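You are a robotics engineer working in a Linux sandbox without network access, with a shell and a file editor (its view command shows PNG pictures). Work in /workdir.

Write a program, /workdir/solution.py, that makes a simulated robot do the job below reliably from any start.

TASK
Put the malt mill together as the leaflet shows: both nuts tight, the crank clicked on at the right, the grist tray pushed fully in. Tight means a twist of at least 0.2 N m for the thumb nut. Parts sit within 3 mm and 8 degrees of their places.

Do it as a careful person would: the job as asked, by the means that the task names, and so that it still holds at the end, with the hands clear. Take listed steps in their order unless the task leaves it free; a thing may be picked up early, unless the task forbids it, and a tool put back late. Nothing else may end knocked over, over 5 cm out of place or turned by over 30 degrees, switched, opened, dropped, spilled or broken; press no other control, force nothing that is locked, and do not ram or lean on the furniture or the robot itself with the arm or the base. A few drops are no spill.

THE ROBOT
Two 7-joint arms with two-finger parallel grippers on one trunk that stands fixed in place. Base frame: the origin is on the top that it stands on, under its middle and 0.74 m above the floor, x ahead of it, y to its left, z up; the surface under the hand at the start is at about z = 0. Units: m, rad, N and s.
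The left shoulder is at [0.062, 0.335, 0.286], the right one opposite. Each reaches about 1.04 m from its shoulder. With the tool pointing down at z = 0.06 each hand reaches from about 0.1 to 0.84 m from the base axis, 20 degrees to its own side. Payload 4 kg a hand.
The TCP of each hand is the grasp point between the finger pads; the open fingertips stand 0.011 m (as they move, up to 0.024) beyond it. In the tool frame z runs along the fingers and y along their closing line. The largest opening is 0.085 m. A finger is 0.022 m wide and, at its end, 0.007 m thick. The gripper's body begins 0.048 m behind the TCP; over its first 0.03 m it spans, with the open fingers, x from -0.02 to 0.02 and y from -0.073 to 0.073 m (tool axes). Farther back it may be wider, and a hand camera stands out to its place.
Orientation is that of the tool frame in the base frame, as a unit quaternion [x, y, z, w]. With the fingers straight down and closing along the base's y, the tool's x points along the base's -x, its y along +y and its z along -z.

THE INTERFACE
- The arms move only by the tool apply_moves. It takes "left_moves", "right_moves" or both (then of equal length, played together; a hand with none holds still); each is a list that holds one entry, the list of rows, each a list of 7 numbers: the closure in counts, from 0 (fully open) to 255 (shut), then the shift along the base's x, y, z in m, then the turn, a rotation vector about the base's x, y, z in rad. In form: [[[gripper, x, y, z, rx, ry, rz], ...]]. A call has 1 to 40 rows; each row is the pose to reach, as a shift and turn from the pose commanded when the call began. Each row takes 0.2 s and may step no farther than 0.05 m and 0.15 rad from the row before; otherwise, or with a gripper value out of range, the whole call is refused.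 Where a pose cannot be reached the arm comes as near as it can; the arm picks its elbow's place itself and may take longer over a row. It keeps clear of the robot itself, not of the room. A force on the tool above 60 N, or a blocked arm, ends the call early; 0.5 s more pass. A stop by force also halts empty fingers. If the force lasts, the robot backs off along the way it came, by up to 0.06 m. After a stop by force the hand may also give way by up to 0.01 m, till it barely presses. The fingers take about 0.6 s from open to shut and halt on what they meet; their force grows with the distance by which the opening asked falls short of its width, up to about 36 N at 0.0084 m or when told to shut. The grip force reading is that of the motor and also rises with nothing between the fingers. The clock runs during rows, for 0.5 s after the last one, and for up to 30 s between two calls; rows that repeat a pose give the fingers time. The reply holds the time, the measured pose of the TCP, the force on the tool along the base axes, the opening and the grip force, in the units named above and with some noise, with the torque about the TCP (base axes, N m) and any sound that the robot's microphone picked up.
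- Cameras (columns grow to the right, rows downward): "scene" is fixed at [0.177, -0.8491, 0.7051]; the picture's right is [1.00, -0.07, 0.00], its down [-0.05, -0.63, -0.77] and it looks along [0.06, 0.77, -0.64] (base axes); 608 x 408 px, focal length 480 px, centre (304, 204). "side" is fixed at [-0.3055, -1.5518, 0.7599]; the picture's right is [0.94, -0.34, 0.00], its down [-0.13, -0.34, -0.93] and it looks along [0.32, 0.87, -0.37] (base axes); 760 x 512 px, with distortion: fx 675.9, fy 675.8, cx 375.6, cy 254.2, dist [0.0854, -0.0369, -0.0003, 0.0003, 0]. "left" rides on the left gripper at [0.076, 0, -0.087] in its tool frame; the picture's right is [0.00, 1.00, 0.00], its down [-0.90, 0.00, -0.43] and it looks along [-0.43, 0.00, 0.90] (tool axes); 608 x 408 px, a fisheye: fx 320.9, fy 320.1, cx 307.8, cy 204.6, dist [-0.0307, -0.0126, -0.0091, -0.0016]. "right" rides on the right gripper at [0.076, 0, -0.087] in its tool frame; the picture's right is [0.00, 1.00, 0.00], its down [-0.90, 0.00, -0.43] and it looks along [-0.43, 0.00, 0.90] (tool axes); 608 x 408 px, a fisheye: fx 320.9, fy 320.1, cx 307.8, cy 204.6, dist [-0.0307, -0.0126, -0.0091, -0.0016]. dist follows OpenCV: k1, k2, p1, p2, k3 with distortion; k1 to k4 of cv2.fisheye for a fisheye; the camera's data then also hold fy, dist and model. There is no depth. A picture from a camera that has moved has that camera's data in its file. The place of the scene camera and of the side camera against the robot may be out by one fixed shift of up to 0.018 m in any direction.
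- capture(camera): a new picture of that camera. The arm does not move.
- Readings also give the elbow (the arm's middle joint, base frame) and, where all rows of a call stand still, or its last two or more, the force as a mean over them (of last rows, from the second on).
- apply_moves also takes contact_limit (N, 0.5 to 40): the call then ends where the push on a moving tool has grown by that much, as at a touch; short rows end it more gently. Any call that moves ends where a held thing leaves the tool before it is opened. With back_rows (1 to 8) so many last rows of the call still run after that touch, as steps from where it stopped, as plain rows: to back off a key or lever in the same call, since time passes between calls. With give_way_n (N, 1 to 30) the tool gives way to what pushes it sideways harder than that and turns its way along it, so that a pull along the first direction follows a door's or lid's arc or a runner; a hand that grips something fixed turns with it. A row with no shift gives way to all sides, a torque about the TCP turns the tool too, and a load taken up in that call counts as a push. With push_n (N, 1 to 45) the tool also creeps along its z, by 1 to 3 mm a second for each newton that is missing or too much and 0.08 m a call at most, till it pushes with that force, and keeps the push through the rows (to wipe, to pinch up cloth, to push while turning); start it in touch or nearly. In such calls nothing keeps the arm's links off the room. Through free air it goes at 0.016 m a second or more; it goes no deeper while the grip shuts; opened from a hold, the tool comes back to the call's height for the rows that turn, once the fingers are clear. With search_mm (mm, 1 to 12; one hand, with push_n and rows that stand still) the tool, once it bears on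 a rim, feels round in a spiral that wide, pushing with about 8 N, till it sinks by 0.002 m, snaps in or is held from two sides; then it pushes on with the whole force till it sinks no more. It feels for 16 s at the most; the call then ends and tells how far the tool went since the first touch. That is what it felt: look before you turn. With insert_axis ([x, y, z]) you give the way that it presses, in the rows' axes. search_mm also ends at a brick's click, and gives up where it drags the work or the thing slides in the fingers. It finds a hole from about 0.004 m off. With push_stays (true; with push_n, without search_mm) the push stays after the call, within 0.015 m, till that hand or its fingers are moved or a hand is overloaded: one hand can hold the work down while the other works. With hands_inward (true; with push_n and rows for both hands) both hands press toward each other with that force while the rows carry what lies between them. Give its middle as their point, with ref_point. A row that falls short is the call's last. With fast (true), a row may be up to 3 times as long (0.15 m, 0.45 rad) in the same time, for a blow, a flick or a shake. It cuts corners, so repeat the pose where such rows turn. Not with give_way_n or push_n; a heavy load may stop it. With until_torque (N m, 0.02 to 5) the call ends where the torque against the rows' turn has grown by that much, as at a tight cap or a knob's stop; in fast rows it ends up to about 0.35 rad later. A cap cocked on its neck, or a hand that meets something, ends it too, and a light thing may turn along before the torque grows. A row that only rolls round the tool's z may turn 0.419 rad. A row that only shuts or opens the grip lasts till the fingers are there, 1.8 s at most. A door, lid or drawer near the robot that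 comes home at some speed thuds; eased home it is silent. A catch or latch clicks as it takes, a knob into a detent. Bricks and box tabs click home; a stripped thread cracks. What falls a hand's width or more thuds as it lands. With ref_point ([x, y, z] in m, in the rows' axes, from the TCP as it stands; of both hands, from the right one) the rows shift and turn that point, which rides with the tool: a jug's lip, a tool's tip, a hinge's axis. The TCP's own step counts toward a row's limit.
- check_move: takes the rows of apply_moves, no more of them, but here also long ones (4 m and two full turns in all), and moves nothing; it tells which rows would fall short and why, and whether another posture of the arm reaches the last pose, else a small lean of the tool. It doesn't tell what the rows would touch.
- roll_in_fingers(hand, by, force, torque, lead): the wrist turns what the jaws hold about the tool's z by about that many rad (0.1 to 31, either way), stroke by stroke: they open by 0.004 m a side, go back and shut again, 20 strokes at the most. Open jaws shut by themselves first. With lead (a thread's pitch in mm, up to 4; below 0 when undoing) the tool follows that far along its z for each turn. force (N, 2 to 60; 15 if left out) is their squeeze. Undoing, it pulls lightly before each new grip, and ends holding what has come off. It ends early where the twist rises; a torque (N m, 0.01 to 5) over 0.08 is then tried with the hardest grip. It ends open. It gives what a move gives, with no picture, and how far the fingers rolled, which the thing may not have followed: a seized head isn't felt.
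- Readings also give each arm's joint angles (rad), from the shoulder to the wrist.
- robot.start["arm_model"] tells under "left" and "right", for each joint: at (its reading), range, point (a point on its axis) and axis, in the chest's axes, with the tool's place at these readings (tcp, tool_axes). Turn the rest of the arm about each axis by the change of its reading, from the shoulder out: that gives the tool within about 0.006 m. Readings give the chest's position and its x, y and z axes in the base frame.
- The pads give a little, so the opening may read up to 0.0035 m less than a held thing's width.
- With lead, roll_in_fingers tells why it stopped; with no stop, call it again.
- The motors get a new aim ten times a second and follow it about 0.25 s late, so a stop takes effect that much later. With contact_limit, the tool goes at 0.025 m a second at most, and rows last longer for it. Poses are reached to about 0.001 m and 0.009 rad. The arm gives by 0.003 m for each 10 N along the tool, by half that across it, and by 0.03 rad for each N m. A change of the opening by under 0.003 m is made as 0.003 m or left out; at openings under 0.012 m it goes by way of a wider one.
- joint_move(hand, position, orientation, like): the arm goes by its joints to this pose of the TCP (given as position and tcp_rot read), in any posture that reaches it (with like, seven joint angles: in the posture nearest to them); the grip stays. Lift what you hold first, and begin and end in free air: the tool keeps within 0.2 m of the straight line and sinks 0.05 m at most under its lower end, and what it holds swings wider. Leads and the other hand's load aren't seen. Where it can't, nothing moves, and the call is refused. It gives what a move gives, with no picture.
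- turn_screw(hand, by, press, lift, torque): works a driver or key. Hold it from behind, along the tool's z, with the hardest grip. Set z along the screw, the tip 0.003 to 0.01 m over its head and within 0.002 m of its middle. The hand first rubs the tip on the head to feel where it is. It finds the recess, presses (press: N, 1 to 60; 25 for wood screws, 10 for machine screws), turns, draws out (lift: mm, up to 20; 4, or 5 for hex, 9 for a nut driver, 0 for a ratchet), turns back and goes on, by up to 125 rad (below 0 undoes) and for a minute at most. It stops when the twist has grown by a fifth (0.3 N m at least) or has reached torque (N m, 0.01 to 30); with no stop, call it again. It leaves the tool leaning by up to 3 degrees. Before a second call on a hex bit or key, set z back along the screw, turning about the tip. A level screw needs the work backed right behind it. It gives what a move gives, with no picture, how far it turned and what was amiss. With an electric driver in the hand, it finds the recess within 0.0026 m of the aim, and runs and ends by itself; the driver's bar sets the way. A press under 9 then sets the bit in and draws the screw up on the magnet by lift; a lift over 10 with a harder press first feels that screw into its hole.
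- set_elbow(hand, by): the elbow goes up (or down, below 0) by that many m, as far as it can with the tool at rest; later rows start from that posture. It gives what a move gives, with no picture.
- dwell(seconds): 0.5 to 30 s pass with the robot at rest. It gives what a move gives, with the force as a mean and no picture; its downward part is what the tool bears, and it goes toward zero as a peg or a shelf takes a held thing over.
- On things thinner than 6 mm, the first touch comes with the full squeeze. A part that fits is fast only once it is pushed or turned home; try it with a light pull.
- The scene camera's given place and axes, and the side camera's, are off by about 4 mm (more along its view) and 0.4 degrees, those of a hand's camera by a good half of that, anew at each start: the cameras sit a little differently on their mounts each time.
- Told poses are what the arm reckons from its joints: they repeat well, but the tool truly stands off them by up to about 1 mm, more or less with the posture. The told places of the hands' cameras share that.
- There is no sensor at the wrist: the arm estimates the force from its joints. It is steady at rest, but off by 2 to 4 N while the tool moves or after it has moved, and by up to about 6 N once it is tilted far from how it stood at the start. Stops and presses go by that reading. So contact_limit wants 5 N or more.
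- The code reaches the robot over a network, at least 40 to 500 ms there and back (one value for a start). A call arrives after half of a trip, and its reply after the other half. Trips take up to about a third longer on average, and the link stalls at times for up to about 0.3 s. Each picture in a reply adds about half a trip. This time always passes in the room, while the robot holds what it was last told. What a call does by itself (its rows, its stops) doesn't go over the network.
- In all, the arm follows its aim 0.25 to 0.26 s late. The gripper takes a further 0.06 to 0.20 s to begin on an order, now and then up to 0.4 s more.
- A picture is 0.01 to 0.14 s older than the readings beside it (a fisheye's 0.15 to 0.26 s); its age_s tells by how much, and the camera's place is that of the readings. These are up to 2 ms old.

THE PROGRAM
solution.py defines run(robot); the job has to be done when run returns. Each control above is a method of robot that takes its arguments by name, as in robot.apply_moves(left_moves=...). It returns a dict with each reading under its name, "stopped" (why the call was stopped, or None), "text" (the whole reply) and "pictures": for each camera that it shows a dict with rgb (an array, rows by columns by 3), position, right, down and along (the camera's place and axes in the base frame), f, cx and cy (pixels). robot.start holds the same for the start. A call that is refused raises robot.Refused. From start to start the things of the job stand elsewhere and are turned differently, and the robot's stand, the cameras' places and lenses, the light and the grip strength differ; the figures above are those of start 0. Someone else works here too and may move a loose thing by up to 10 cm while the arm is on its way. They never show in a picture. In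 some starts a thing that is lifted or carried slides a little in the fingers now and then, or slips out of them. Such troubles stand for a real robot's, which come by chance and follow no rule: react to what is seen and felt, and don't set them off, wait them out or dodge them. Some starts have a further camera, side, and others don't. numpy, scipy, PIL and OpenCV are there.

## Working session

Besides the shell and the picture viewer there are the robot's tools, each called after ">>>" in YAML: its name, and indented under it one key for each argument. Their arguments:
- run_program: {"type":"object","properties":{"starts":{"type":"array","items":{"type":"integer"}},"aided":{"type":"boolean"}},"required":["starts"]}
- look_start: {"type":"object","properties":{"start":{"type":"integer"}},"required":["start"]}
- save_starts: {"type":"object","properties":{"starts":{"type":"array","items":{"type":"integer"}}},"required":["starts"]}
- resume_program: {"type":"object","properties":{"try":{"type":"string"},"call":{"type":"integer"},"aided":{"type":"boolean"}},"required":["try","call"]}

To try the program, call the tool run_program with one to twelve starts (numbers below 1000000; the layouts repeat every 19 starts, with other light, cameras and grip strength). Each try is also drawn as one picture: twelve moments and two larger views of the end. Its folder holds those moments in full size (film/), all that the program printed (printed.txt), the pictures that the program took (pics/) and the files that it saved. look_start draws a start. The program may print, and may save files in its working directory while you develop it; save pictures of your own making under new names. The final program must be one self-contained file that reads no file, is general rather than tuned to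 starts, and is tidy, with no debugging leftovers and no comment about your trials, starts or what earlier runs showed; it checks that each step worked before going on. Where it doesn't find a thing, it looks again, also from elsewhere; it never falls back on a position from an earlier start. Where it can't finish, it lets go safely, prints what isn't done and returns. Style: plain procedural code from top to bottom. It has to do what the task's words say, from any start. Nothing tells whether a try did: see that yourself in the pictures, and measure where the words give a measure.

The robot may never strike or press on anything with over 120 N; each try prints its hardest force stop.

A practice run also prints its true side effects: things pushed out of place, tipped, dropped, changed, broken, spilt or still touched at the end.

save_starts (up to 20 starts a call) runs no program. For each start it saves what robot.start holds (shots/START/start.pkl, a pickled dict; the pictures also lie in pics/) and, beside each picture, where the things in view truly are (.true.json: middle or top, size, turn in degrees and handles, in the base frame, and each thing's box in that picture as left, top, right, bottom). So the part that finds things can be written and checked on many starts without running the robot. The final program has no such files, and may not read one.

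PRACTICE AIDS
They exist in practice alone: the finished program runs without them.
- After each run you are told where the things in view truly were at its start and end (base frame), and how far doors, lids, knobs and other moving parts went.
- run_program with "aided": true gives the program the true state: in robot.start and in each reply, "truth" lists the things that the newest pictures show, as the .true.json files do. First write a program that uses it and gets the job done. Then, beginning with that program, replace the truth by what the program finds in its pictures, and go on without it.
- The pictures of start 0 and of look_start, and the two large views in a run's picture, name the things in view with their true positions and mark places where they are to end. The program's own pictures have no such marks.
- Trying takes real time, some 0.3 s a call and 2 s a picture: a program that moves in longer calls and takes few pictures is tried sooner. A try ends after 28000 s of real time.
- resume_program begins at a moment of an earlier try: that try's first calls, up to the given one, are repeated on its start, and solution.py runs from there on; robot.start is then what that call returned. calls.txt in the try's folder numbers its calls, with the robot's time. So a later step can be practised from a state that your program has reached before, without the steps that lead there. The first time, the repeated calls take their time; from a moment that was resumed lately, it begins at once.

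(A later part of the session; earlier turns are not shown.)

```bash
cd /workdir; cat src/f_job.py; cat dev/hook.py
```

```text
# ---------------------------------------------------------------- taking and putting

IN_HAND = [2 * MM, 0.4 * MM, 1.5 * MM, 0.015, 0.05, 0.015]
SEATED = [2 * MM, 2 * MM, 1.5 * MM, 0.03, 0.03, 0.03]
UNDER = np.array([0.0, 0.0, -1.0])


def push(hand, end, way, beyond=0.012, limit=10):
    """Go slowly to a pose and beyond it along a direction, till the tool meets something; returns how far it is short."""
    move(hand, flat(*way * beyond) @ end, 0.005, contact_limit=limit)
    return (end - tool(hand))[:3, 3] @ way


def frame_shift(view):
    """How the frame stands in this view against its noted pose, which makes up for the arm's own small error."""
    T, backing = fit("frame", [view], things["frame"], [1.2 * MM, 1.2 * MM, 0.5 * MM, 0, 0, 0.004], 6)
    return T @ inv(things["frame"]) if backing > 0.3 else np.eye(4)


def pick(name, hand, way):
    """Look at a part from above, and lift it."""
    set_fingers(hand, OPEN)
    travel(hand, raised(things[name] @ way["tool"], 0.09))
    T, backing = fit(name, [look(hand)], things[name], LYING[:5] + [0.08 * (kind_of(name) != "nut")], 12)
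    if backing < (0.2 if name == "roller" else 0.33):
        raise Stuck("it is not where it was")
    things[name], grip = T, T @ way["tool"]
    set_fingers(hand, way["open"] * MM)
    move(hand, raised(grip, 0.04))
    if push(hand, grip, UNDER, 0) > 3 * MM:
        raise Stuck("the fingers met something on their way down")
    set_fingers(hand, 0)
    if not max(way["width"] / 2, way["width"] - 4 * MM) < reading(hand, "width") < way["width"] + 3 * MM:
        raise Stuck("the fingers did not close on it as they should")
    missed = (inv(grip) @ tool(hand))[:3, 3] * [1, 0, 1]
    state["load"] = {**way, "name": name, "from": T, "tool": way["tool"] @ pose(missed)}
    move(hand, raised(tool(hand), 0.03), 0.015)
    check_hold(hand)


def take(name, goals):
    """Pick a part up in a way that serves for one of the goals, after shifting it if need be; returns hand and goal."""
    plan = choose(name, goals)
    if plan is None:
        plan = choose(name, free_spots(name))
        if plan is None:
            raise Stuck("no hand can take it")
        pick(name, *plan[:2])
        set_down(plan[0], plan[2])
        plan = choose(name, goals)
    if plan is None:
        raise Stuck("no grasp serves for its seat")
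    pick(name, *plan[:2])
    return plan[0], plan[2]


def bring(hand, goal, off):
    """Carry the load to this shift off its goal, and line it up by sight; returns the tool's pose at the goal."""
    load, name = state["load"], state["load"]["name"]
    travel(hand, flat(*off) @ goal @ load["tool"])
    for _ in range(3):
        view = look(hand)
        T, backing = fit(name, [view], things[name], IN_HAND, 14, view["tool"])
        if backing > 0.25:
            things[name], load["tool"] = T, inv(T) @ view["tool"]
        end = frame_shift(view) @ goal @ load["tool"]
        near = distance(tool(hand), flat(*off) @ end) < 3 * MM
        settle(hand, flat(*off) @ end)
        check_hold(hand)
        if near:
            break
    return end


def insert(hand, goal, off, beyond=0.012):
    """Lead the load to its goal from this shift off it; where it catches, feel for the way in, then look again."""
    way = -off / np.linalg.norm(off)
    for _ in range(3):
        end = bring(hand, goal, off)
        if push(hand, end, way, beyond) > 2.5 * MM:
            play(hand, [tool(hand)] * 2, search_mm=3, push_n=10, insert_axis=way.tolist())
        check_hold(hand)
        short = (end - tool(hand))[:3, 3] @ way
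        if short < 2.5 * MM:
            return
        move(hand, flat(*off + way * short) @ tool(hand), 0.015)
    raise Stuck("it does not go in")


def release(hand, away=(0, 0, 0.07)):
    """Open the fingers as far as there is room, and draw them back."""
    load, T = state["load"], tool(hand)
    things[load["name"]], state["load"] = T @ inv(load["tool"]), None
    least = round(load["width"] / MM) + 4
    set_fingers(hand, MM * next((mm for mm in range(load["open"], least, -2) if hand_fits(load["name"], T, mm)), least))
    move(hand, flat(*away) @ T, 0.02)


def set_down(hand, spot):
    push(hand, bring(hand, spot, -0.03 * UNDER), UNDER)
    release(hand)


def check_seat(hand, name, goal):
    """Look at a part that was let go, and make sure that it sits on its seat."""
    set_fingers(hand, OPEN)
    view = look(hand)
    things[name], backing = fit(name, [view], goal, SEATED, 8)
    error = inv(frame_shift(view) @ goal) @ things[name]
    if backing < 0.25 or np.linalg.norm(error[:3, 3]) > 3 * MM or np.linalg.norm(turn_of(error)) > 0.1:
        raise Stuck("it does not sit on its seat")
    things[name] = goal


# ---------------------------------------------------------------- the steps of the leaflet

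# kind -> (its seats in the frame in mm, its turns there, the height from which it is lowered)
SEATS = {"roller": ([(0, 0, 91.5)], [0], 0.04), "plate": ([(21, 0, 68)], [0, PI], 0.045),
         "cap": ([(0, 40, 98), (0, -40, 98)], [0, PI], 0.042),
         "nut": ([(-21, 40, 116), (-21, -40, 116)], np.arange(8) * PI / 4, 0.024),
         "hopper": ([(21, 0, 110)], [0, PI], 0.028), "guard": ([(21, 0, 174)], [0, PI], 0.034)}


def lower_in(name):
    """Lower a part onto a free seat of its kind."""
    places, yaws, height = SEATS[kind_of(name)]
    twins = [T for other, T in things.items() if other != name and kind_of(other) == kind_of(name)]
    goals = [things["frame"] @ flat(*np.array(at) * MM, yaw) for at, yaw in product(places, yaws)]
    hand, goal = take(name, [(T, 0) for T in goals if all(distance(T, twin) > 0.015 for twin in twins)])
    insert(hand, goal, -height * UNDER)
    release(hand)
    check_seat(hand, name, goal)


def spin(hand, T, start, end):
    """Roll the tool about its axis, from one clockwise angle off this pose to another."""
    play(hand, [T @ flat(0, 0, 0, angle) for angle in np.linspace(start, end, int(abs(end - start) / 0.38) + 2)[1:]])


def tighten(name):
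    """Run a nut down its stud with a light grip, then twist it firmly and test that twist."""
    hand, (x, y, z) = state["busy"], things[name][:3, 3]
    T = from_polar(hand, *polar(hand, aim((x, y, z + 3 * MM + fingertip(0.025))))[:3], 0, 0, 0)
    travel(hand, raised(T, 0.06))
    T[:2, 3] = fit(name, [look(hand)], things[name], [1.5 * MM, 1.5 * MM, 0, 0, 0, 0], 8)[0][:2, 3]
    set_fingers(hand, 0.035)
    if push(hand, T, UNDER, 0) > 3 * MM:
        raise Stuck("the fingers met something on their way down")
    spin(hand, T, 0, -2.2)
    for _ in range(8):
        set_fingers(hand, 0.021)
        spin(hand, T, -2.2, 2.2)
        set_fingers(hand, 0.035)
        T = raised(T, -0.7 * MM)
        spin(hand, T, 2.2, -2.2)
    for _ in range(4):
        call("roll_in_fingers", hand=hand, by=3.0, force=60, torque=0.45, lead=1.0)
        stopped = call("roll_in_fingers", hand=hand, by=0.8, force=60, torque=0.25, lead=1.0)["stopped"]
        state["closure"][hand] = closure_for(0.038)
        if "twist" in (stopped or ""):
            break
        spin(hand, T, 1.6, -2.2)
    else:
        raise Stuck("it does not come tight")
    move(hand, raised(tool(hand), 0.07), 0.02)
    check_seat(hand, name, things["frame"] @ flat(*(inv(things["frame"]) @ things[name])[:2, 3], 0.11))


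def on_shaft(angle):
    """The crank's pose on the shaft; at angle 0 it hangs straight down."""
    return things["frame"] @ pose((0, -0.055, 0.0915), (0, PI / 2 + angle, 0))


def click_on(name):
    """Push the crank onto the roller's shaft till it clicks."""
    way = things["frame"][:3, 1]
    hand, goal = take(name, [(on_shaft(angle - PI / 2), abs(angle) / 2) for angle in (0, 0.2, -0.2)])
    state["readings"].pop("heard", None)
    insert(hand, goal, -0.032 * way)
    for limit in (20, 26, 32):
        if "snap" not in state["readings"].get("heard", ""):
            push(hand, tool(hand), way, 0.04, limit)
    if "snap" not in state["readings"].get("heard", ""):
        raise Stuck("it does not click")
    release(hand, (0, -0.05, 0.01))
    things[name] = on_shaft(0)


def let_hang(name):
    """Bring the crank's handle straight under the shaft, as the leaflet shows it."""
    def round_handle(angle):
        return aim(apply(on_shaft(angle), (0.06, -0.045, 0)), PI / 2, 0.55) @ flat(0, 0, 0.005 - fingertip(0.022))

    hand, before = "right", flat(0, -0.05, 0.02)
    use(hand)
    set_fingers(hand, OPEN)
    travel(hand, before @ round_handle(0))
    for _ in range(3):
        view = look(hand)
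        T, backing = max((fit(name, [view], on_shaft(angle), [MM, 2 * MM, MM, 0, 0.1, 0], 6, on_shaft(0))
                          for angle in np.linspace(-0.45, 0.45, 7)), key=lambda found: found[1])
        angle = turn_of(inv(on_shaft(0)) @ T)[1]
        if backing < 0.25:
            raise Stuck("it does not hang on the shaft")
        if abs(angle) < 0.05:
            return
        set_fingers(hand, 0.045)
        move(hand, before @ round_handle(angle))
        move(hand, round_handle(angle), 0.005, contact_limit=10)
        set_fingers(hand, 0.022)
        move(hand, round_handle(0), 0.005)
        set_fingers(hand, 0.045)
        move(hand, before @ round_handle(0), 0.02)
        set_fingers(hand, OPEN)
    raise Stuck("it does not hang straight")


def slide_in(name):
    """Set the tray into the frame's opening."""
    hand, goal = take(name, [(things["frame"] @ flat(-0.027, 0, 0.01), 0)])
    insert(hand, goal, -0.072 * things["frame"][:3, 0], 0)
    push(hand, tool(hand), UNDER, 0.018)
    release(hand, (-0.03, 0, 0.04))


def push_home(name):
    """Push the tray in with shut fingers till it stops."""
    hand, way = state["busy"], things["frame"][:3, 0]
    T = things["frame"] @ aim((-0.0795, 0, 0.016), 0, 0.2) @ flat(0, 0, -fingertip(0))
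    set_fingers(hand, 0)
    travel(hand, flat(*-0.045 * way) @ T)
    short = push(hand, T, way, limit=12)
    move(hand, flat(-0.04, 0, 0.03) @ T, 0.02)
    check_seat(hand, name, things["frame"] @ flat(0.001, 0, 0.004))
    if short > 2 * MM:
        raise Stuck("it stopped short")


STEPS = [(lower_in, "roller"), (lower_in, "plate"), (lower_in, "cap 1"), (lower_in, "cap 2"),
         (lower_in, "nut 1"), (tighten, "nut 1"), (lower_in, "nut 2"), (tighten, "nut 2"),
         (lower_in, "hopper"), (lower_in, "guard"), (click_on, "crank"), (let_hang, "crank"),
         (slide_in, "tray"), (push_home, "tray")]


def free_hand():
    """Put back what the busy hand holds, and take it up out of the way."""
    hand = state["busy"]
    if state["load"]:
        set_down(hand, state["load"]["from"])
    else:
        set_fingers(hand, min(OPEN, reading(hand, "width") + 0.01))
        move(hand, raised(tool(hand), 0.05), 0.02)


def persist(step, name):
    if name not in things:
        find_again(name)
    for _ in range(4):
        try:
            return step(name)
        except Stuck as trouble:
            print(f"{name}: {trouble}")
            free_hand()
            find_again(name)
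    raise Stuck("it went wrong too often")


def run(robot):
    things.clear()
    things["trunk"] = np.eye(4)
    state.update(robot=robot, readings=dict(robot.start), busy=None, load=None, mount={hand: np.eye(4) for hand in SIDE},
                 closure={hand: closure_for(robot.start[f"{hand}_width"]) for hand in SIDE})
    steps = list(STEPS)
    try:
        survey()
        while steps:
            persist(*steps[0])
            steps.pop(0)
        print("The mill is put together.")
    except (Stuck, robot.Refused) as trouble:
        print(f"Not done ({trouble}):", ", ".join(dict.fromkeys(name for _, name in steps)))
    for hand in SIDE:
        park(hand)
# development wrapper: logs calls, fits and truth into log.txt, and keeps the views
exec(open('/workdir/dev/load.py').read())
import traceback,builtins,copy,os
LOG=open('log.txt','w'); VIEWS=[]; SNAP={}; NCALL=[0]
def log(*a): builtins.print(*a,file=LOG,flush=True)
def print(*a): log('PRINT',*a); builtins.print(*[str(x)[:150] for x in a])
def mm(v): return '('+','.join(f'{x/MM:.1f}' for x in v)+')'
def dg(v): return '('+','.join(f'{np.degrees(x):.1f}' for x in v)+')'
_call=call
def call(control,**a):
    r=_call(control,**a); NCALL[0]+=1
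    h=a.get('hand') or ('left' if 'left_moves' in a else 'right')
    if r['stopped'] or 'heard' in r or control=='roll_in_fingers' or 'contact_limit' in a or 'push_n' in a:
        ex={k:v for k,v in r.items() if not k.startswith(('left','right','chest','text','truth','pictures','stop','arm_model')) and k!='t'}
        log(f"    {control[:5]} t{r['t']} {h[0]} p{mm(r[h+'_position'])} F{r[h+'_force']} w{r[h+'_width']/MM:.1f} q{np.round(r[h+'_joint angles'],1)}",ex,'touch' if 'force on the tool changed' in (r['stopped'] or '') else (r['stopped'] or '')[:150])
        if 'search_mm' in a: log('      ',[l for l in r['text'].split('\n') if not l.startswith(('left','right','chest','t:'))])
    return r
_look=look
def look(hand):
    v=_look(hand); v['id']=len(VIEWS); v['t']=state['readings']['t']; v['fits']=[]; VIEWS.append(v); v['things']=dict(things); v['mount']=dict(state['mount'])
    return v
_fit=fit; QUIET=[0]
def fit(name,views,T,spread,slack=0,axes=None):
    U,b=_fit(name,views,T,spread,slack,axes)
    if not QUIET[0]:
        A=pose(T[:3,3]) if axes is None else axes
        d=A[:3,:3].T@(U[:3,3]-T[:3,3]); r=A[:3,:3].T@turn_of(U@inv(T))
        log(f"    fit {name} v{[v['id'] for v in views]} b{b:.2f} d{mm(d)} r{dg(r)} at{mm(U[:3,3])}")
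        for v in views: v['fits'].append((name,T,U,b))
    return U,b
def _quiet(f):
    def g(*a,**k):
        QUIET[0]+=1
        try: r=f(*a,**k)
        finally: QUIET[0]-=1
        if f.__name__=='find': log('  find',a[0],r and (mm(things[a[0]][:3,3]),dg(turn_of(things[a[0]]))))
        return r
    return g
find=_quiet(find); find_mill=_quiet(find_mill)
def _trace(f):
    def g(*a,**k):
        log(f"{'' if f.__name__=='persist' else '  '}{f.__name__} t{state['readings']['t']}",*[getattr(x,'__name__',x) for x in a if isinstance(x,str) or callable(x)],*[f"cost {x['cost']:.1f} w{x['width']/MM:.0f}" for x in a if isinstance(x,dict)])
        if f.__name__=='persist': SNAP[state['readings']['t']]=(a[0].__name__,a[1],dict(things),copy.deepcopy({k:v for k,v in state.items() if k not in('robot','readings')}))
        try: r=f(*a,**k)
        except Exception as e:
            if f.__name__=='persist' or not isinstance(e,Stuck): log('EXC',repr(e),'' if isinstance(e,Stuck) else traceback.format_exc()[-700:])
            raise
        if f.__name__=='calibrate': log('    ',round(r,2),mm(things['frame'][:3,3]),mm(state['mount'][a[0]][:3,3]))
        if f.__name__=='pick': log('    width',reading(a[1],'width'),'grip',reading(a[1],'grip_force'))
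        if f.__name__=='persist' and 'truth' in state['robot'].start:
            tr=state['robot'].capture(camera='scene').get('truth',[]); log('  TRUTH',[(t['centre'],t['yaw'],t['tilt']) for t in tr if kind_of(a[1]) in t['name']])
        return r
    return g
for _n in ('persist','pick','bring','release','set_down','check_seat','free_hand','find_again','calibrate'): globals()[_n]=_trace(globals()[_n])
_run=run
def run(robot):
    t0=time.time()
    try: _run(robot)
    finally:
        log('END t',state['readings']['t'],'real',round(time.time()-t0),state['readings'].get('stops so far'))
        for v in VIEWS: v.pop('image',None); v['rgb']=cv2.imencode('.png',v['rgb'])[1]
        pickle.dump((VIEWS,SNAP),open('views.pkl','wb'))
```

>>> run_program:
  starts: [38,40,41,42,43,44,45,46,47,49,50,51]
  aided: true

```text
start 38: the program ran to its end; ended at 284 s after 149 calls; force stops 0; side effects: none; picture: runs/019_start38/film.png
truly, at the start (base frame, m): fluted roller middle [0.446, -0.291, 0.023], turned 180.0 degrees; crush plate middle [0.265, -0.16, 0.032], turned -90.0 degrees; bearing cap middle [0.197, -0.031, 0.006], turned -168.0 degrees; bearing cap middle [0.251, 0.018, 0.006], turned 22.0 degrees; hopper middle [0.47, 0.31, 0.042], turned 47.0 degrees; finger guard middle [0.159, 0.21, 0.014], turned -167.0 degrees; grist tray middle [0.298, -0.414, 0.02], turned -94.0 degrees; thumb nut middle [0.271, 0.09, 0.007], turned 48.0 degrees; thumb nut middle [0.381, 0.106, 0.007], turned 142.0 degrees; crank middle [0.431, -0.155, 0.011], turned 18.0 degrees; leaflet middle [0.593, 0.008, 0.133], turned -89.0 degrees
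truly, at the end (base frame, m): fluted roller middle [0.397, -0.041, 0.092], turned -180.0 degrees; crush plate middle [0.418, -0.031, 0.096], turned -90.0 degrees; bearing cap middle [0.397, 0.01, 0.104], turned 91.0 degrees; bearing cap middle [0.397, -0.071, 0.104], turned -89.0 degrees; hopper middle [0.47, 0.31, 0.042], turned 47.0 degrees; finger guard middle [0.159, 0.21, 0.014], turned -167.0 degrees; grist tray middle [0.298, -0.414, 0.02], turned -94.0 degrees; thumb nut middle [0.271, 0.09, 0.007], turned 48.0 degrees; thumb nut middle [0.376, 0.01, 0.123], turned -111.0 degrees; crank middle [0.431, -0.155, 0.011], turned 18.0 degrees; stop end middle [0.27, -0.595, 0.019], turned -90.0 degrees; stop end middle [0.27, -0.545, 0.019], turned -90.0 degrees; stop end middle [0.27, -0.495, 0.019], turned -90.0 degrees; drilled pipe middle [0.392, -0.594, 0.017], turned -90.0 degrees; drilled pipe middle [0.392, -0.544, 0.017], turned -90.0 degrees; drilled pipe middle [0.392, -0.494, 0.017], turned -90.0 degrees
Not done (row 1 steps farther than a row can; nothing moved): nut 1, nut 2, hopper, guard, crank, tray

start 40: the program crashed; ended at 239 s after 129 calls; force stops 0; side effects: mill keep0 is still touched; picture: runs/019_start40/film.png
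truly, at the start (base frame, m): fluted roller middle [0.446, -0.241, 0.023], turned 180.0 degrees; crush plate middle [0.265, -0.11, 0.032], turned -90.0 degrees; bearing cap middle [0.201, 0.318, 0.006], turned -90.0 degrees; bearing cap middle [0.246, -0.013, 0.006], turned 35.0 degrees; hopper middle [0.558, 0.267, 0.042], turned -107.0 degrees; finger guard middle [0.401, 0.287, 0.014], turned -4.0 degrees; grist tray middle [0.275, -0.331, 0.02], turned -65.0 degrees; thumb nut middle [0.31, 0.153, 0.007], turned 130.0 degrees; thumb nut middle [0.455, 0.136, 0.007], turned -57.0 degrees; crank middle [0.36, -0.166, 0.011], turned -15.0 degrees; leaflet middle [0.626, -0.049, 0.133], turned -93.0 degrees
truly, at the end (base frame, m): fluted roller middle [0.397, 0.01, 0.092], turned 180.0 degrees; crush plate middle [0.418, 0.02, 0.096], turned 90.0 degrees; bearing cap middle [0.201, 0.318, 0.035], turned -90.0 degrees; bearing cap middle [0.397, 0.06, 0.104], turned -90.0 degrees; hopper middle [0.558, 0.267, 0.042], turned -107.0 degrees; finger guard middle [0.401, 0.287, 0.014], turned -4.0 degrees; grist tray middle [0.275, -0.331, 0.02], turned -65.0 degrees; thumb nut middle [0.31, 0.153, 0.007], turned 130.0 degrees; thumb nut middle [0.455, 0.136, 0.007], turned -57.0 degrees; crank middle [0.36, -0.166, 0.011], turned -15.0 degrees
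cap 1: it slipped out of the fingers
cap 1: no hand can take it
cap 2: the right hand has no clear way
Not done (the right hand has no clear way): cap 2, nut 1, nut 2, hopper, guard, crank, tray
Traceback (most recent call last):
  File "<string>", line 58, in run
  File "/workdir/src/f_job.py", line 285, in run
    park(hand)
    ~~~~^^^^^^
  File "/workdir/src/b_mot.py", line 195, in park
    travel(hand, T)
    ~~~~~~^^^^^^^^^
  File "/workdir/src/b_mot.py", line 175, in travel
    raise Stuck(f"the {hand} hand has no clear way")
<run_path>.Stuck: the right hand has no clear way

start 41: the program crashed; ended at 399 s after 167 calls; force stops 0; side effects: none; picture: runs/019_start41/film.png
truly, at the start (base frame, m): fluted roller middle [0.446, -0.191, 0.023], turned 180.0 degrees; crush plate middle [0.265, -0.06, 0.032], turned -90.0 degrees; bearing cap middle [0.238, 0.262, 0.006], turned 134.0 degrees; bearing cap middle [0.37, 0.183, 0.006], turned -63.0 degrees; hopper middle [0.154, 0.153, 0.042], turned 96.0 degrees; finger guard middle [0.343, 0.421, 0.014], turned -50.0 degrees; grist tray middle [0.359, -0.278, 0.02], turned 9.0 degrees; thumb nut middle [0.454, 0.288, 0.007], turned 103.0 degrees; thumb nut middle [0.395, 0.26, 0.007], turned 33.0 degrees; crank middle [0.183, -0.058, 0.011], turned -34.0 degrees; leaflet middle [0.601, 0.015, 0.133], turned -91.0 degrees; drilled pipe middle [0.392, -0.394, 0.017], turned -90.0 degrees
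truly, at the end (base frame, m): fluted roller middle [0.397, 0.059, 0.092], turned 180.0 degrees; crush plate middle [0.418, 0.07, 0.096], turned 90.0 degrees; bearing cap middle [0.397, 0.03, 0.104], turned 90.0 degrees; bearing cap middle [0.397, 0.11, 0.104], turned -90.0 degrees; hopper middle [0.154, 0.153, 0.042], turned 96.0 degrees; finger guard middle [0.343, 0.421, 0.014], turned -50.0 degrees; grist tray middle [0.359, -0.278, 0.02], turned 9.0 degrees; thumb nut middle [0.454, 0.288, 0.007], turned 103.0 degrees; thumb nut middle [0.376, 0.11, 0.123], turned -117.0 degrees; crank middle [0.183, -0.058, 0.011], turned -34.0 degrees; leaflet middle [0.601, 0.015, 0.133], turned -91.0 degrees; stop end middle [0.27, -0.495, 0.019], turned -90.0 degrees; stop end middle [0.27, -0.445, 0.019], turned -90.0 degrees; drilled pipe middle [0.392, -0.494, 0.017], turned -90.0 degrees; four-way tee middle [0.431, -0.67, 0.022], turned -90.0 degrees; stop end middle [0.27, -0.395, 0.019], turned -90.0 degrees
Not done (row 1 steps farther than a row can; nothing moved): nut 1, nut 2, hopper, guard, crank, tray
Traceback (most recent call last):
  File "<string>", line 58, in run
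  File "/workdir/src/f_job.py", line 285, in run
    park(hand)
    ~~~~^^^^^^
  File "/workdir/src/b_mot.py", line 195, in park
    travel(hand, T)
    ~~~~~~^^^^^^^^^
  File "/workdir/src/b_mot.py", line 180, in travel
    raise Stuck(f"the {hand} hand was stopped on its way ({stopped})")
<run_path>.Stuck: the left hand was stopped on its way (stopped in row 4 (left hand): the held thing left the tool; the commanded pose is now the measured one)

start 42: the program ran to its end; ended at 341 s after 144 calls; force stops 0; side effects: none; picture: runs/019_start42/film.png
truly, at the start (base frame, m): fluted roller middle [0.446, -0.191, 0.023], turned 180.0 degrees; crush plate middle [0.265, -0.06, 0.032], turned -90.0 degrees; bearing cap middle [0.558, 0.366, 0.006], turned -8.0 degrees; bearing cap middle [0.36, -0.038, 0.006], turned 75.0 degrees; hopper middle [0.309, 0.163, 0.042], turned -170.0 degrees; finger guard middle [0.186, 0.432, 0.014], turned -76.0 degrees; grist tray middle [0.119, -0.121, 0.02], turned -175.0 degrees; thumb nut middle [0.215, 0.259, 0.007], turned -90.0 degrees; thumb nut middle [0.157, 0.159, 0.007], turned -87.0 degrees; crank middle [0.34, -0.164, 0.011], turned -22.0 degrees; leaflet middle [0.628, -0.009, 0.133], turned -88.0 degrees
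truly, at the end (base frame, m): fluted roller middle [0.397, 0.059, 0.092], turned 180.0 degrees; crush plate middle [0.418, 0.07, 0.096], turned -90.0 degrees; bearing cap middle [0.397, 0.03, 0.104], turned -90.0 degrees; bearing cap middle [0.397, 0.11, 0.104], turned -90.0 degrees; hopper middle [0.309, 0.163, 0.042], turned -170.0 degrees; finger guard middle [0.186, 0.432, 0.014], turned -76.0 degrees; grist tray middle [0.119, -0.121, 0.02], turned -175.0 degrees; thumb nut middle [0.376, 0.11, 0.123], turned 18.0 degrees; thumb nut middle [0.157, 0.159, 0.007], turned -87.0 degrees; crank middle [0.34, -0.164, 0.011], turned -22.0 degrees; stop end middle [0.27, -0.495, 0.019], turned -90.0 degrees; stop end middle [0.27, -0.445, 0.019], turned -90.0 degrees; drilled pipe middle [0.392, -0.494, 0.017], turned -90.0 degrees; four-way tee middle [0.431, -0.67, 0.022], turned -90.0 degrees; stop end middle [0.27, -0.395, 0.019], turned -90.0 degrees; drilled pipe middle [0.392, -0.444, 0.017], turned -90.0 degrees
Not done (row 1 steps farther than a row can; nothing moved): nut 1, nut 2, hopper, guard, crank, tray

start 43: the program ran to its end; ended at 312 s after 153 calls; force stops 0; side effects: none; picture: runs/019_start43/film.png
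truly, at the start (base frame, m): fluted roller middle [0.446, -0.191, 0.023], turned 180.0 degrees; crush plate middle [0.265, -0.06, 0.032], turned -90.0 degrees; bearing cap middle [0.252, 0.063, 0.006], turned -64.0 degrees; bearing cap middle [0.309, 0.143, 0.006], turned 145.0 degrees; hopper middle [0.424, 0.394, 0.042], turned 118.0 degrees; finger guard middle [0.189, 0.316, 0.014], turned -46.0 degrees; grist tray middle [0.251, -0.206, 0.02], turned 106.0 degrees; thumb nut middle [0.303, 0.245, 0.007], turned 168.0 degrees; thumb nut middle [0.454, 0.174, 0.007], turned 70.0 degrees; crank middle [0.396, -0.046, 0.011], turned 8.0 degrees; leaflet middle [0.614, 0.127, 0.133], turned -90.0 degrees
truly, at the end (base frame, m): fluted roller middle [0.397, 0.059, 0.092], turned -180.0 degrees; crush plate middle [0.418, 0.07, 0.096], turned -90.0 degrees; bearing cap middle [0.397, 0.11, 0.104], turned -90.0 degrees; bearing cap middle [0.397, 0.03, 0.104], turned 90.0 degrees; hopper middle [0.424, 0.394, 0.042], turned 118.0 degrees; finger guard middle [0.189, 0.316, 0.014], turned -46.0 degrees; grist tray middle [0.251, -0.206, 0.02], turned 106.0 degrees; thumb nut middle [0.376, 0.11, 0.122], turned 45.0 degrees; thumb nut middle [0.454, 0.174, 0.007], turned 70.0 degrees; crank middle [0.396, -0.046, 0.011], turned 8.0 degrees; stop end middle [0.27, -0.495, 0.019], turned -90.0 degrees; stop end middle [0.27, -0.445, 0.019], turned -90.0 degrees; drilled pipe middle [0.392, -0.494, 0.017], turned -90.0 degrees; four-way tee middle [0.431, -0.67, 0.022], turned -90.0 degrees; stop end middle [0.27, -0.395, 0.019], turned -90.0 degrees; drilled pipe middle [0.392, -0.444, 0.017], turned -90.0 degrees
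Not done (row 1 steps farther than a row can; nothing moved): nut 1, nut 2, hopper, guard, crank, tray

start 44: the program ran to its end; ended at 321 s after 155 calls; force stops 0; side effects: none; picture: runs/019_start44/film.png
truly, at the start (base frame, m): fluted roller middle [0.446, -0.241, 0.023], turned 180.0 degrees; crush plate middle [0.265, -0.11, 0.032], turned -90.0 degrees; bearing cap middle [0.391, -0.129, 0.006], turned -102.0 degrees; bearing cap middle [0.147, 0.088, 0.006], turned 159.0 degrees; hopper middle [0.41, 0.218, 0.042], turned -73.0 degrees; finger guard middle [0.408, 0.375, 0.014], turned -80.0 degrees; grist tray middle [0.359, -0.335, 0.02], turned -15.0 degrees; thumb nut middle [0.311, 0.152, 0.007], turned -134.0 degrees; thumb nut middle [0.302, 0.07, 0.007], turned 68.0 degrees; crank middle [0.241, -0.231, 0.011], turned 1.0 degrees; leaflet middle [0.626, -0.03, 0.133], turned -93.0 degrees; drilled pipe middle [0.392, -0.444, 0.017], turned -90.0 degrees; drilled pipe middle [0.392, -0.494, 0.017], turned -90.0 degrees; stop end middle [0.27, -0.445, 0.019], turned -90.0 degrees; drilled pipe middle [0.392, -0.544, 0.017], turned -90.0 degrees
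truly, at the end (base frame, m): fluted roller middle [0.397, 0.01, 0.092], turned 180.0 degrees; crush plate middle [0.418, 0.02, 0.096], turned -90.0 degrees; bearing cap middle [0.397, 0.06, 0.104], turned 90.0 degrees; bearing cap middle [0.397, -0.021, 0.104], turned 90.0 degrees; hopper middle [0.41, 0.218, 0.042], turned -73.0 degrees; finger guard middle [0.408, 0.375, 0.014], turned -80.0 degrees; grist tray middle [0.359, -0.335, 0.02], turned -15.0 degrees; thumb nut middle [0.311, 0.152, 0.007], turned -134.0 degrees; thumb nut middle [0.376, 0.06, 0.123], turned 179.0 degrees; crank middle [0.241, -0.231, 0.011], turned 1.0 degrees; stop end middle [0.27, -0.545, 0.019], turned -90.0 degrees; stop end middle [0.27, -0.495, 0.019], turned -90.0 degrees; drilled pipe middle [0.392, -0.544, 0.017], turned -90.0 degrees; stop end middle [0.27, -0.445, 0.019], turned -90.0 degrees; drilled pipe middle [0.392, -0.494, 0.017], turned -90.0 degrees; drilled pipe middle [0.392, -0.444, 0.017], turned -90.0 degrees
Not done (row 1 steps farther than a row can; nothing moved): nut 1, nut 2, hopper, guard, crank, tray

start 45: the program ran to its end; ended at 417 s after 171 calls; force stops 0; side effects: none; picture: runs/019_start45/film.png
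truly, at the start (base frame, m): fluted roller middle [0.396, -0.241, 0.023], turned 180.0 degrees; crush plate middle [0.215, -0.11, 0.032], turned -90.0 degrees; bearing cap middle [0.161, 0.303, 0.006], turned -96.0 degrees; bearing cap middle [0.271, 0.142, 0.006], turned -167.0 degrees; hopper middle [0.491, 0.362, 0.042], turned -39.0 degrees; finger guard middle [0.159, 0.027, 0.014], turned -111.0 degrees; grist tray middle [0.174, -0.34, 0.02], turned -175.0 degrees; thumb nut middle [0.415, 0.131, 0.007], turned 142.0 degrees; thumb nut middle [0.339, 0.145, 0.007], turned -142.0 degrees; crank middle [0.313, -0.105, 0.011], turned 36.0 degrees; leaflet middle [0.578, 0.016, 0.133], turned -89.0 degrees; drilled pipe middle [0.342, -0.444, 0.017], turned -90.0 degrees
truly, at the end (base frame, m): fluted roller middle [0.347, 0.01, 0.092], turned 180.0 degrees; crush plate middle [0.368, 0.02, 0.096], turned 90.0 degrees; bearing cap middle [0.347, 0.06, 0.104], turned 90.0 degrees; bearing cap middle [0.347, -0.021, 0.104], turned 90.0 degrees; hopper middle [0.491, 0.362, 0.042], turned -39.0 degrees; finger guard middle [0.159, 0.027, 0.014], turned -111.0 degrees; grist tray middle [0.174, -0.34, 0.02], turned -175.0 degrees; thumb nut middle [0.415, 0.131, 0.007], turned 142.0 degrees; thumb nut middle [0.326, 0.06, 0.123], turned -40.0 degrees; crank middle [0.313, -0.105, 0.011], turned 36.0 degrees; stop end middle [0.22, -0.545, 0.019], turned -90.0 degrees; drilled pipe middle [0.342, -0.544, 0.017], turned -90.0 degrees; stop end middle [0.22, -0.495, 0.019], turned -90.0 degrees; drilled pipe middle [0.342, -0.494, 0.017], turned -90.0 degrees; stop end middle [0.22, -0.445, 0.019], turned -90.0 degrees; drilled pipe middle [0.342, -0.444,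 0.017], turned -90.0 degrees
Not done (row 1 steps farther than a row can; nothing moved): nut 1, nut 2, hopper, guard, crank, tray

start 46: the program ran to its end; ended at 292 s after 152 calls; force stops 0; side effects: none; picture: runs/019_start46/film.png
truly, at the start (base frame, m): fluted roller middle [0.346, -0.241, 0.023], turned 180.0 degrees; crush plate middle [0.165, -0.11, 0.032], turned -90.0 degrees; bearing cap middle [0.131, 0.016, 0.006], turned 71.0 degrees; bearing cap middle [0.263, -0.11, 0.006], turned 95.0 degrees; hopper middle [0.285, 0.32, 0.042], turned -179.0 degrees; finger guard middle [0.315, 0.213, 0.014], turned 175.0 degrees; grist tray middle [0.281, -0.366, 0.02], turned -92.0 degrees; thumb nut middle [0.191, 0.164, 0.007], turned 42.0 degrees; thumb nut middle [0.16, 0.078, 0.007], turned -142.0 degrees; crank middle [0.245, -0.218, 0.011], turned -21.0 degrees; leaflet middle [0.514, 0.001, 0.133], turned -91.0 degrees; drilled pipe middle [0.292, -0.444, 0.017], turned -90.0 degrees
truly, at the end (base frame, m): fluted roller middle [0.297, 0.009, 0.092], turned 180.0 degrees; crush plate middle [0.318, 0.019, 0.096], turned -90.0 degrees; bearing cap middle [0.297, -0.02, 0.104], turned 90.0 degrees; bearing cap middle [0.297, 0.06, 0.104], turned 90.0 degrees; hopper middle [0.285, 0.32, 0.042], turned -179.0 degrees; finger guard middle [0.315, 0.213, 0.014], turned 175.0 degrees; grist tray middle [0.281, -0.366, 0.02], turned -92.0 degrees; thumb nut middle [0.276, 0.06, 0.122], turned -96.0 degrees; thumb nut middle [0.16, 0.078, 0.007], turned -142.0 degrees; crank middle [0.245, -0.218, 0.011], turned -21.0 degrees; drilled pipe middle [0.292, -0.544, 0.017], turned -90.0 degrees; stop end middle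 [0.17, -0.545, 0.019], turned -90.0 degrees; drilled pipe middle [0.292, -0.494, 0.017], turned -90.0 degrees; stop end middle [0.17, -0.495, 0.019], turned -90.0 degrees; four-way tee middle [0.331, -0.72, 0.022], turned -90.0 degrees; drilled pipe middle [0.292, -0.444, 0.017], turned -90.0 degrees
Not done (row 1 steps farther than a row can; nothing moved): nut 1, nut 2, hopper, guard, crank, tray

start 47: the program ran to its end; ended at 332 s after 169 calls; force stops 0; side effects: none; picture: runs/019_start47/film.png
truly, at the start (base frame, m): fluted roller middle [0.446, -0.291, 0.023], turned 180.0 degrees; crush plate middle [0.265, -0.16, 0.032], turned -90.0 degrees; bearing cap middle [0.235, -0.083, 0.006], turned 97.0 degrees; bearing cap middle [0.27, 0.027, 0.006], turned 140.0 degrees; hopper middle [0.535, 0.266, 0.042], turned 122.0 degrees; finger guard middle [0.302, 0.311, 0.014], turned -65.0 degrees; grist tray middle [0.18, -0.355, 0.02], turned 148.0 degrees; thumb nut middle [0.271, 0.14, 0.007], turned 53.0 degrees; thumb nut middle [0.364, 0.093, 0.007], turned 84.0 degrees; crank middle [0.339, -0.22, 0.011], turned -12.0 degrees; leaflet middle [0.608, -0.088, 0.133], turned -86.0 degrees
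truly, at the end (base frame, m): fluted roller middle [0.397, -0.041, 0.092], turned 180.0 degrees; crush plate middle [0.418, -0.03, 0.096], turned 90.0 degrees; bearing cap middle [0.396, 0.01, 0.104], turned 89.0 degrees; bearing cap middle [0.397, -0.07, 0.104], turned 90.0 degrees; hopper middle [0.535, 0.266, 0.042], turned 122.0 degrees; finger guard middle [0.302, 0.311, 0.014], turned -65.0 degrees; grist tray middle [0.18, -0.355, 0.02], turned 148.0 degrees; thumb nut middle [0.376, 0.01, 0.123], turned 176.0 degrees; thumb nut middle [0.364, 0.093, 0.007], turned 84.0 degrees; crank middle [0.339, -0.22, 0.011], turned -12.0 degrees; stop end middle [0.27, -0.595, 0.019], turned -90.0 degrees; stop end middle [0.27, -0.545, 0.019], turned -90.0 degrees; stop end middle [0.27, -0.495, 0.019], turned -90.0 degrees; drilled pipe middle [0.392, -0.594, 0.017], turned -90.0 degrees; drilled pipe middle [0.392, -0.544, 0.017], turned -90.0 degrees; drilled pipe middle [0.392, -0.494, 0.017], turned -90.0 degrees
nut 1: the fingers did not close on it as they should
Not done (row 1 steps farther than a row can; nothing moved): nut 1, nut 2, hopper, guard, crank, tray

start 49: the program ran to its end; ended at 369 s after 188 calls; force stops 0; side effects: none; picture: runs/019_start49/film.png
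truly, at the start (base frame, m): fluted roller middle [0.446, -0.291, 0.023], turned 180.0 degrees; crush plate middle [0.265, -0.16, 0.032], turned -90.0 degrees; bearing cap middle [0.266, -0.073, 0.006], turned 22.0 degrees; bearing cap middle [0.269, 0.329, 0.006], turned 95.0 degrees; hopper middle [0.544, 0.323, 0.042], turned -121.0 degrees; finger guard middle [0.298, 0.159, 0.014], turned -79.0 degrees; grist tray middle [0.328, -0.327, 0.02], turned 90.0 degrees; thumb nut middle [0.145, 0.135, 0.007], turned -45.0 degrees; thumb nut middle [0.144, -0.012, 0.007], turned 174.0 degrees; crank middle [0.355, -0.144, 0.011], turned 20.0 degrees; leaflet middle [0.613, -0.055, 0.133], turned -91.0 degrees; drilled pipe middle [0.392, -0.494, 0.017], turned -90.0 degrees; drilled pipe middle [0.392, -0.544, 0.017], turned -90.0 degrees; stop end middle [0.27, -0.495, 0.019], turned -90.0 degrees
truly, at the end (base frame, m): fluted roller middle [0.397, -0.042, 0.092], turned 180.0 degrees; crush plate middle [0.418, -0.03, 0.096], turned 90.0 degrees; bearing cap middle [0.397, 0.009, 0.104], turned -90.0 degrees; bearing cap middle [0.397, -0.07, 0.104], turned 90.0 degrees; hopper middle [0.544, 0.323, 0.042], turned -121.0 degrees; finger guard middle [0.298, 0.159, 0.014], turned -79.0 degrees; grist tray middle [0.328, -0.327, 0.02], turned 90.0 degrees; thumb nut middle [0.376, 0.01, 0.123], turned 73.0 degrees; thumb nut middle [0.144, -0.012, 0.007], turned 174.0 degrees; crank middle [0.355, -0.144, 0.011], turned 20.0 degrees; stop end middle [0.27, -0.595, 0.019], turned -90.0 degrees; stop end middle [0.27, -0.545, 0.019], turned -90.0 degrees; stop end middle [0.27, -0.495, 0.019], turned -90.0 degrees; drilled pipe middle [0.392, -0.594, 0.017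], turned -90.0 degrees; drilled pipe middle [0.392, -0.544, 0.017], turned -90.0 degrees; drilled pipe middle [0.392, -0.494, 0.017], turned -90.0 degrees
nut 1: the fingers did not close on it as they should
Not done (row 1 steps farther than a row can; nothing moved): nut 1, nut 2, hopper, guard, crank, tray

start 50: the program ran to its end; ended at 383 s after 197 calls; force stops 0; side effects: none; picture: runs/019_start50/film.png
truly, at the start (base frame, m): fluted roller middle [0.396, -0.241, 0.023], turned 180.0 degrees; crush plate middle [0.215, -0.11, 0.032], turned -90.0 degrees; bearing cap middle [0.084, 0.175, 0.006], turned -137.0 degrees; bearing cap middle [0.241, 0.038, 0.006], turned -96.0 degrees; hopper middle [0.443, 0.32, 0.042], turned 137.0 degrees; finger guard middle [0.284, 0.382, 0.014], turned -176.0 degrees; grist tray middle [0.301, -0.335, 0.02], turned 85.0 degrees; thumb nut middle [0.263, 0.225, 0.007], turned 105.0 degrees; thumb nut middle [0.394, 0.167, 0.007], turned -13.0 degrees; crank middle [0.224, -0.226, 0.011], turned -16.0 degrees; leaflet middle [0.557, -0.045, 0.133], turned -89.0 degrees; drilled pipe middle [0.342, -0.444, 0.017], turned -90.0 degrees
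truly, at the end (base frame, m): fluted roller middle [0.347, 0.009, 0.092], turned 180.0 degrees; crush plate middle [0.368, 0.019, 0.096], turned 90.0 degrees; bearing cap middle [0.347, -0.02, 0.104], turned 90.0 degrees; bearing cap middle [0.347, 0.06, 0.104], turned 90.0 degrees; hopper middle [0.443, 0.32, 0.042], turned 137.0 degrees; finger guard middle [0.284, 0.382, 0.014], turned -176.0 degrees; grist tray middle [0.301, -0.335, 0.02], turned 85.0 degrees; thumb nut middle [0.326, 0.06, 0.123], turned -149.0 degrees; thumb nut middle [0.394, 0.167, 0.007], turned -13.0 degrees; crank middle [0.224, -0.226, 0.011], turned -16.0 degrees; stop end middle [0.22, -0.545, 0.019], turned -90.0 degrees; drilled pipe middle [0.342, -0.544, 0.017], turned -90.0 degrees; stop end middle [0.22, -0.495, 0.019], turned -90.0 degrees; drilled pipe middle [0.342, -0.494, 0.017], turned -90.0 degrees; stop end middle [0.22, -0.445, 0.019], turned -90.0 degrees; drilled pipe middle [0.342, -0.444, 0.017], turned -90.0 degrees
cap 1: it slipped out of the fingers
cap 2: it slipped out of the fingers
Not done (row 1 steps farther than a row can; nothing moved): nut 1, nut 2, hopper, guard, crank, tray

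start 51: the program ran to its end; ended at 299 s after 154 calls; force stops 0; side effects: none; picture: runs/019_start51/film.png
truly, at the start (base frame, m): fluted roller middle [0.446, -0.291, 0.023], turned 180.0 degrees; crush plate middle [0.265, -0.16, 0.032], turned -90.0 degrees; bearing cap middle [0.293, 0.076, 0.006], turned 155.0 degrees; bearing cap middle [0.143, -0.015, 0.006], turned -150.0 degrees; hopper middle [0.433, 0.32, 0.042], turned 111.0 degrees; finger guard middle [0.165, 0.217, 0.014], turned 165.0 degrees; grist tray middle [0.321, -0.404, 0.02], turned -175.0 degrees; thumb nut middle [0.325, 0.166, 0.007], turned -10.0 degrees; thumb nut middle [0.43, 0.098, 0.007], turned 105.0 degrees; crank middle [0.233, -0.274, 0.011], turned 31.0 degrees; leaflet middle [0.622, 0.036, 0.133], turned -88.0 degrees
truly, at the end (base frame, m): fluted roller middle [0.397, -0.041, 0.092], turned 0.0 degrees; crush plate middle [0.418, -0.03, 0.096], turned -90.0 degrees; bearing cap middle [0.397, -0.07, 0.104], turned 90.0 degrees; bearing cap middle [0.397, 0.009, 0.104], turned 90.0 degrees; hopper middle [0.433, 0.32, 0.042], turned 111.0 degrees; finger guard middle [0.165, 0.217, 0.014], turned 165.0 degrees; grist tray middle [0.321, -0.404, 0.02], turned -175.0 degrees; thumb nut middle [0.325, 0.166, 0.007], turned -10.0 degrees; thumb nut middle [0.376, 0.01, 0.123], turned -138.0 degrees; crank middle [0.233, -0.274, 0.011], turned 31.0 degrees; stop end middle [0.27, -0.595, 0.019], turned -90.0 degrees; stop end middle [0.27, -0.545, 0.019], turned -90.0 degrees; stop end middle [0.27, -0.495, 0.019], turned -90.0 degrees; drilled pipe middle [0.392, -0.594, 0.017], turned -90.0 degrees; drilled pipe middle [0.392,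 -0.544, 0.017], turned -90.0 degrees; drilled pipe middle [0.392, -0.494, 0.017], turned -90.0 degrees
Not done (row 1 steps farther than a row can; nothing moved): nut 1, nut 2, hopper, guard, crank, tray
```

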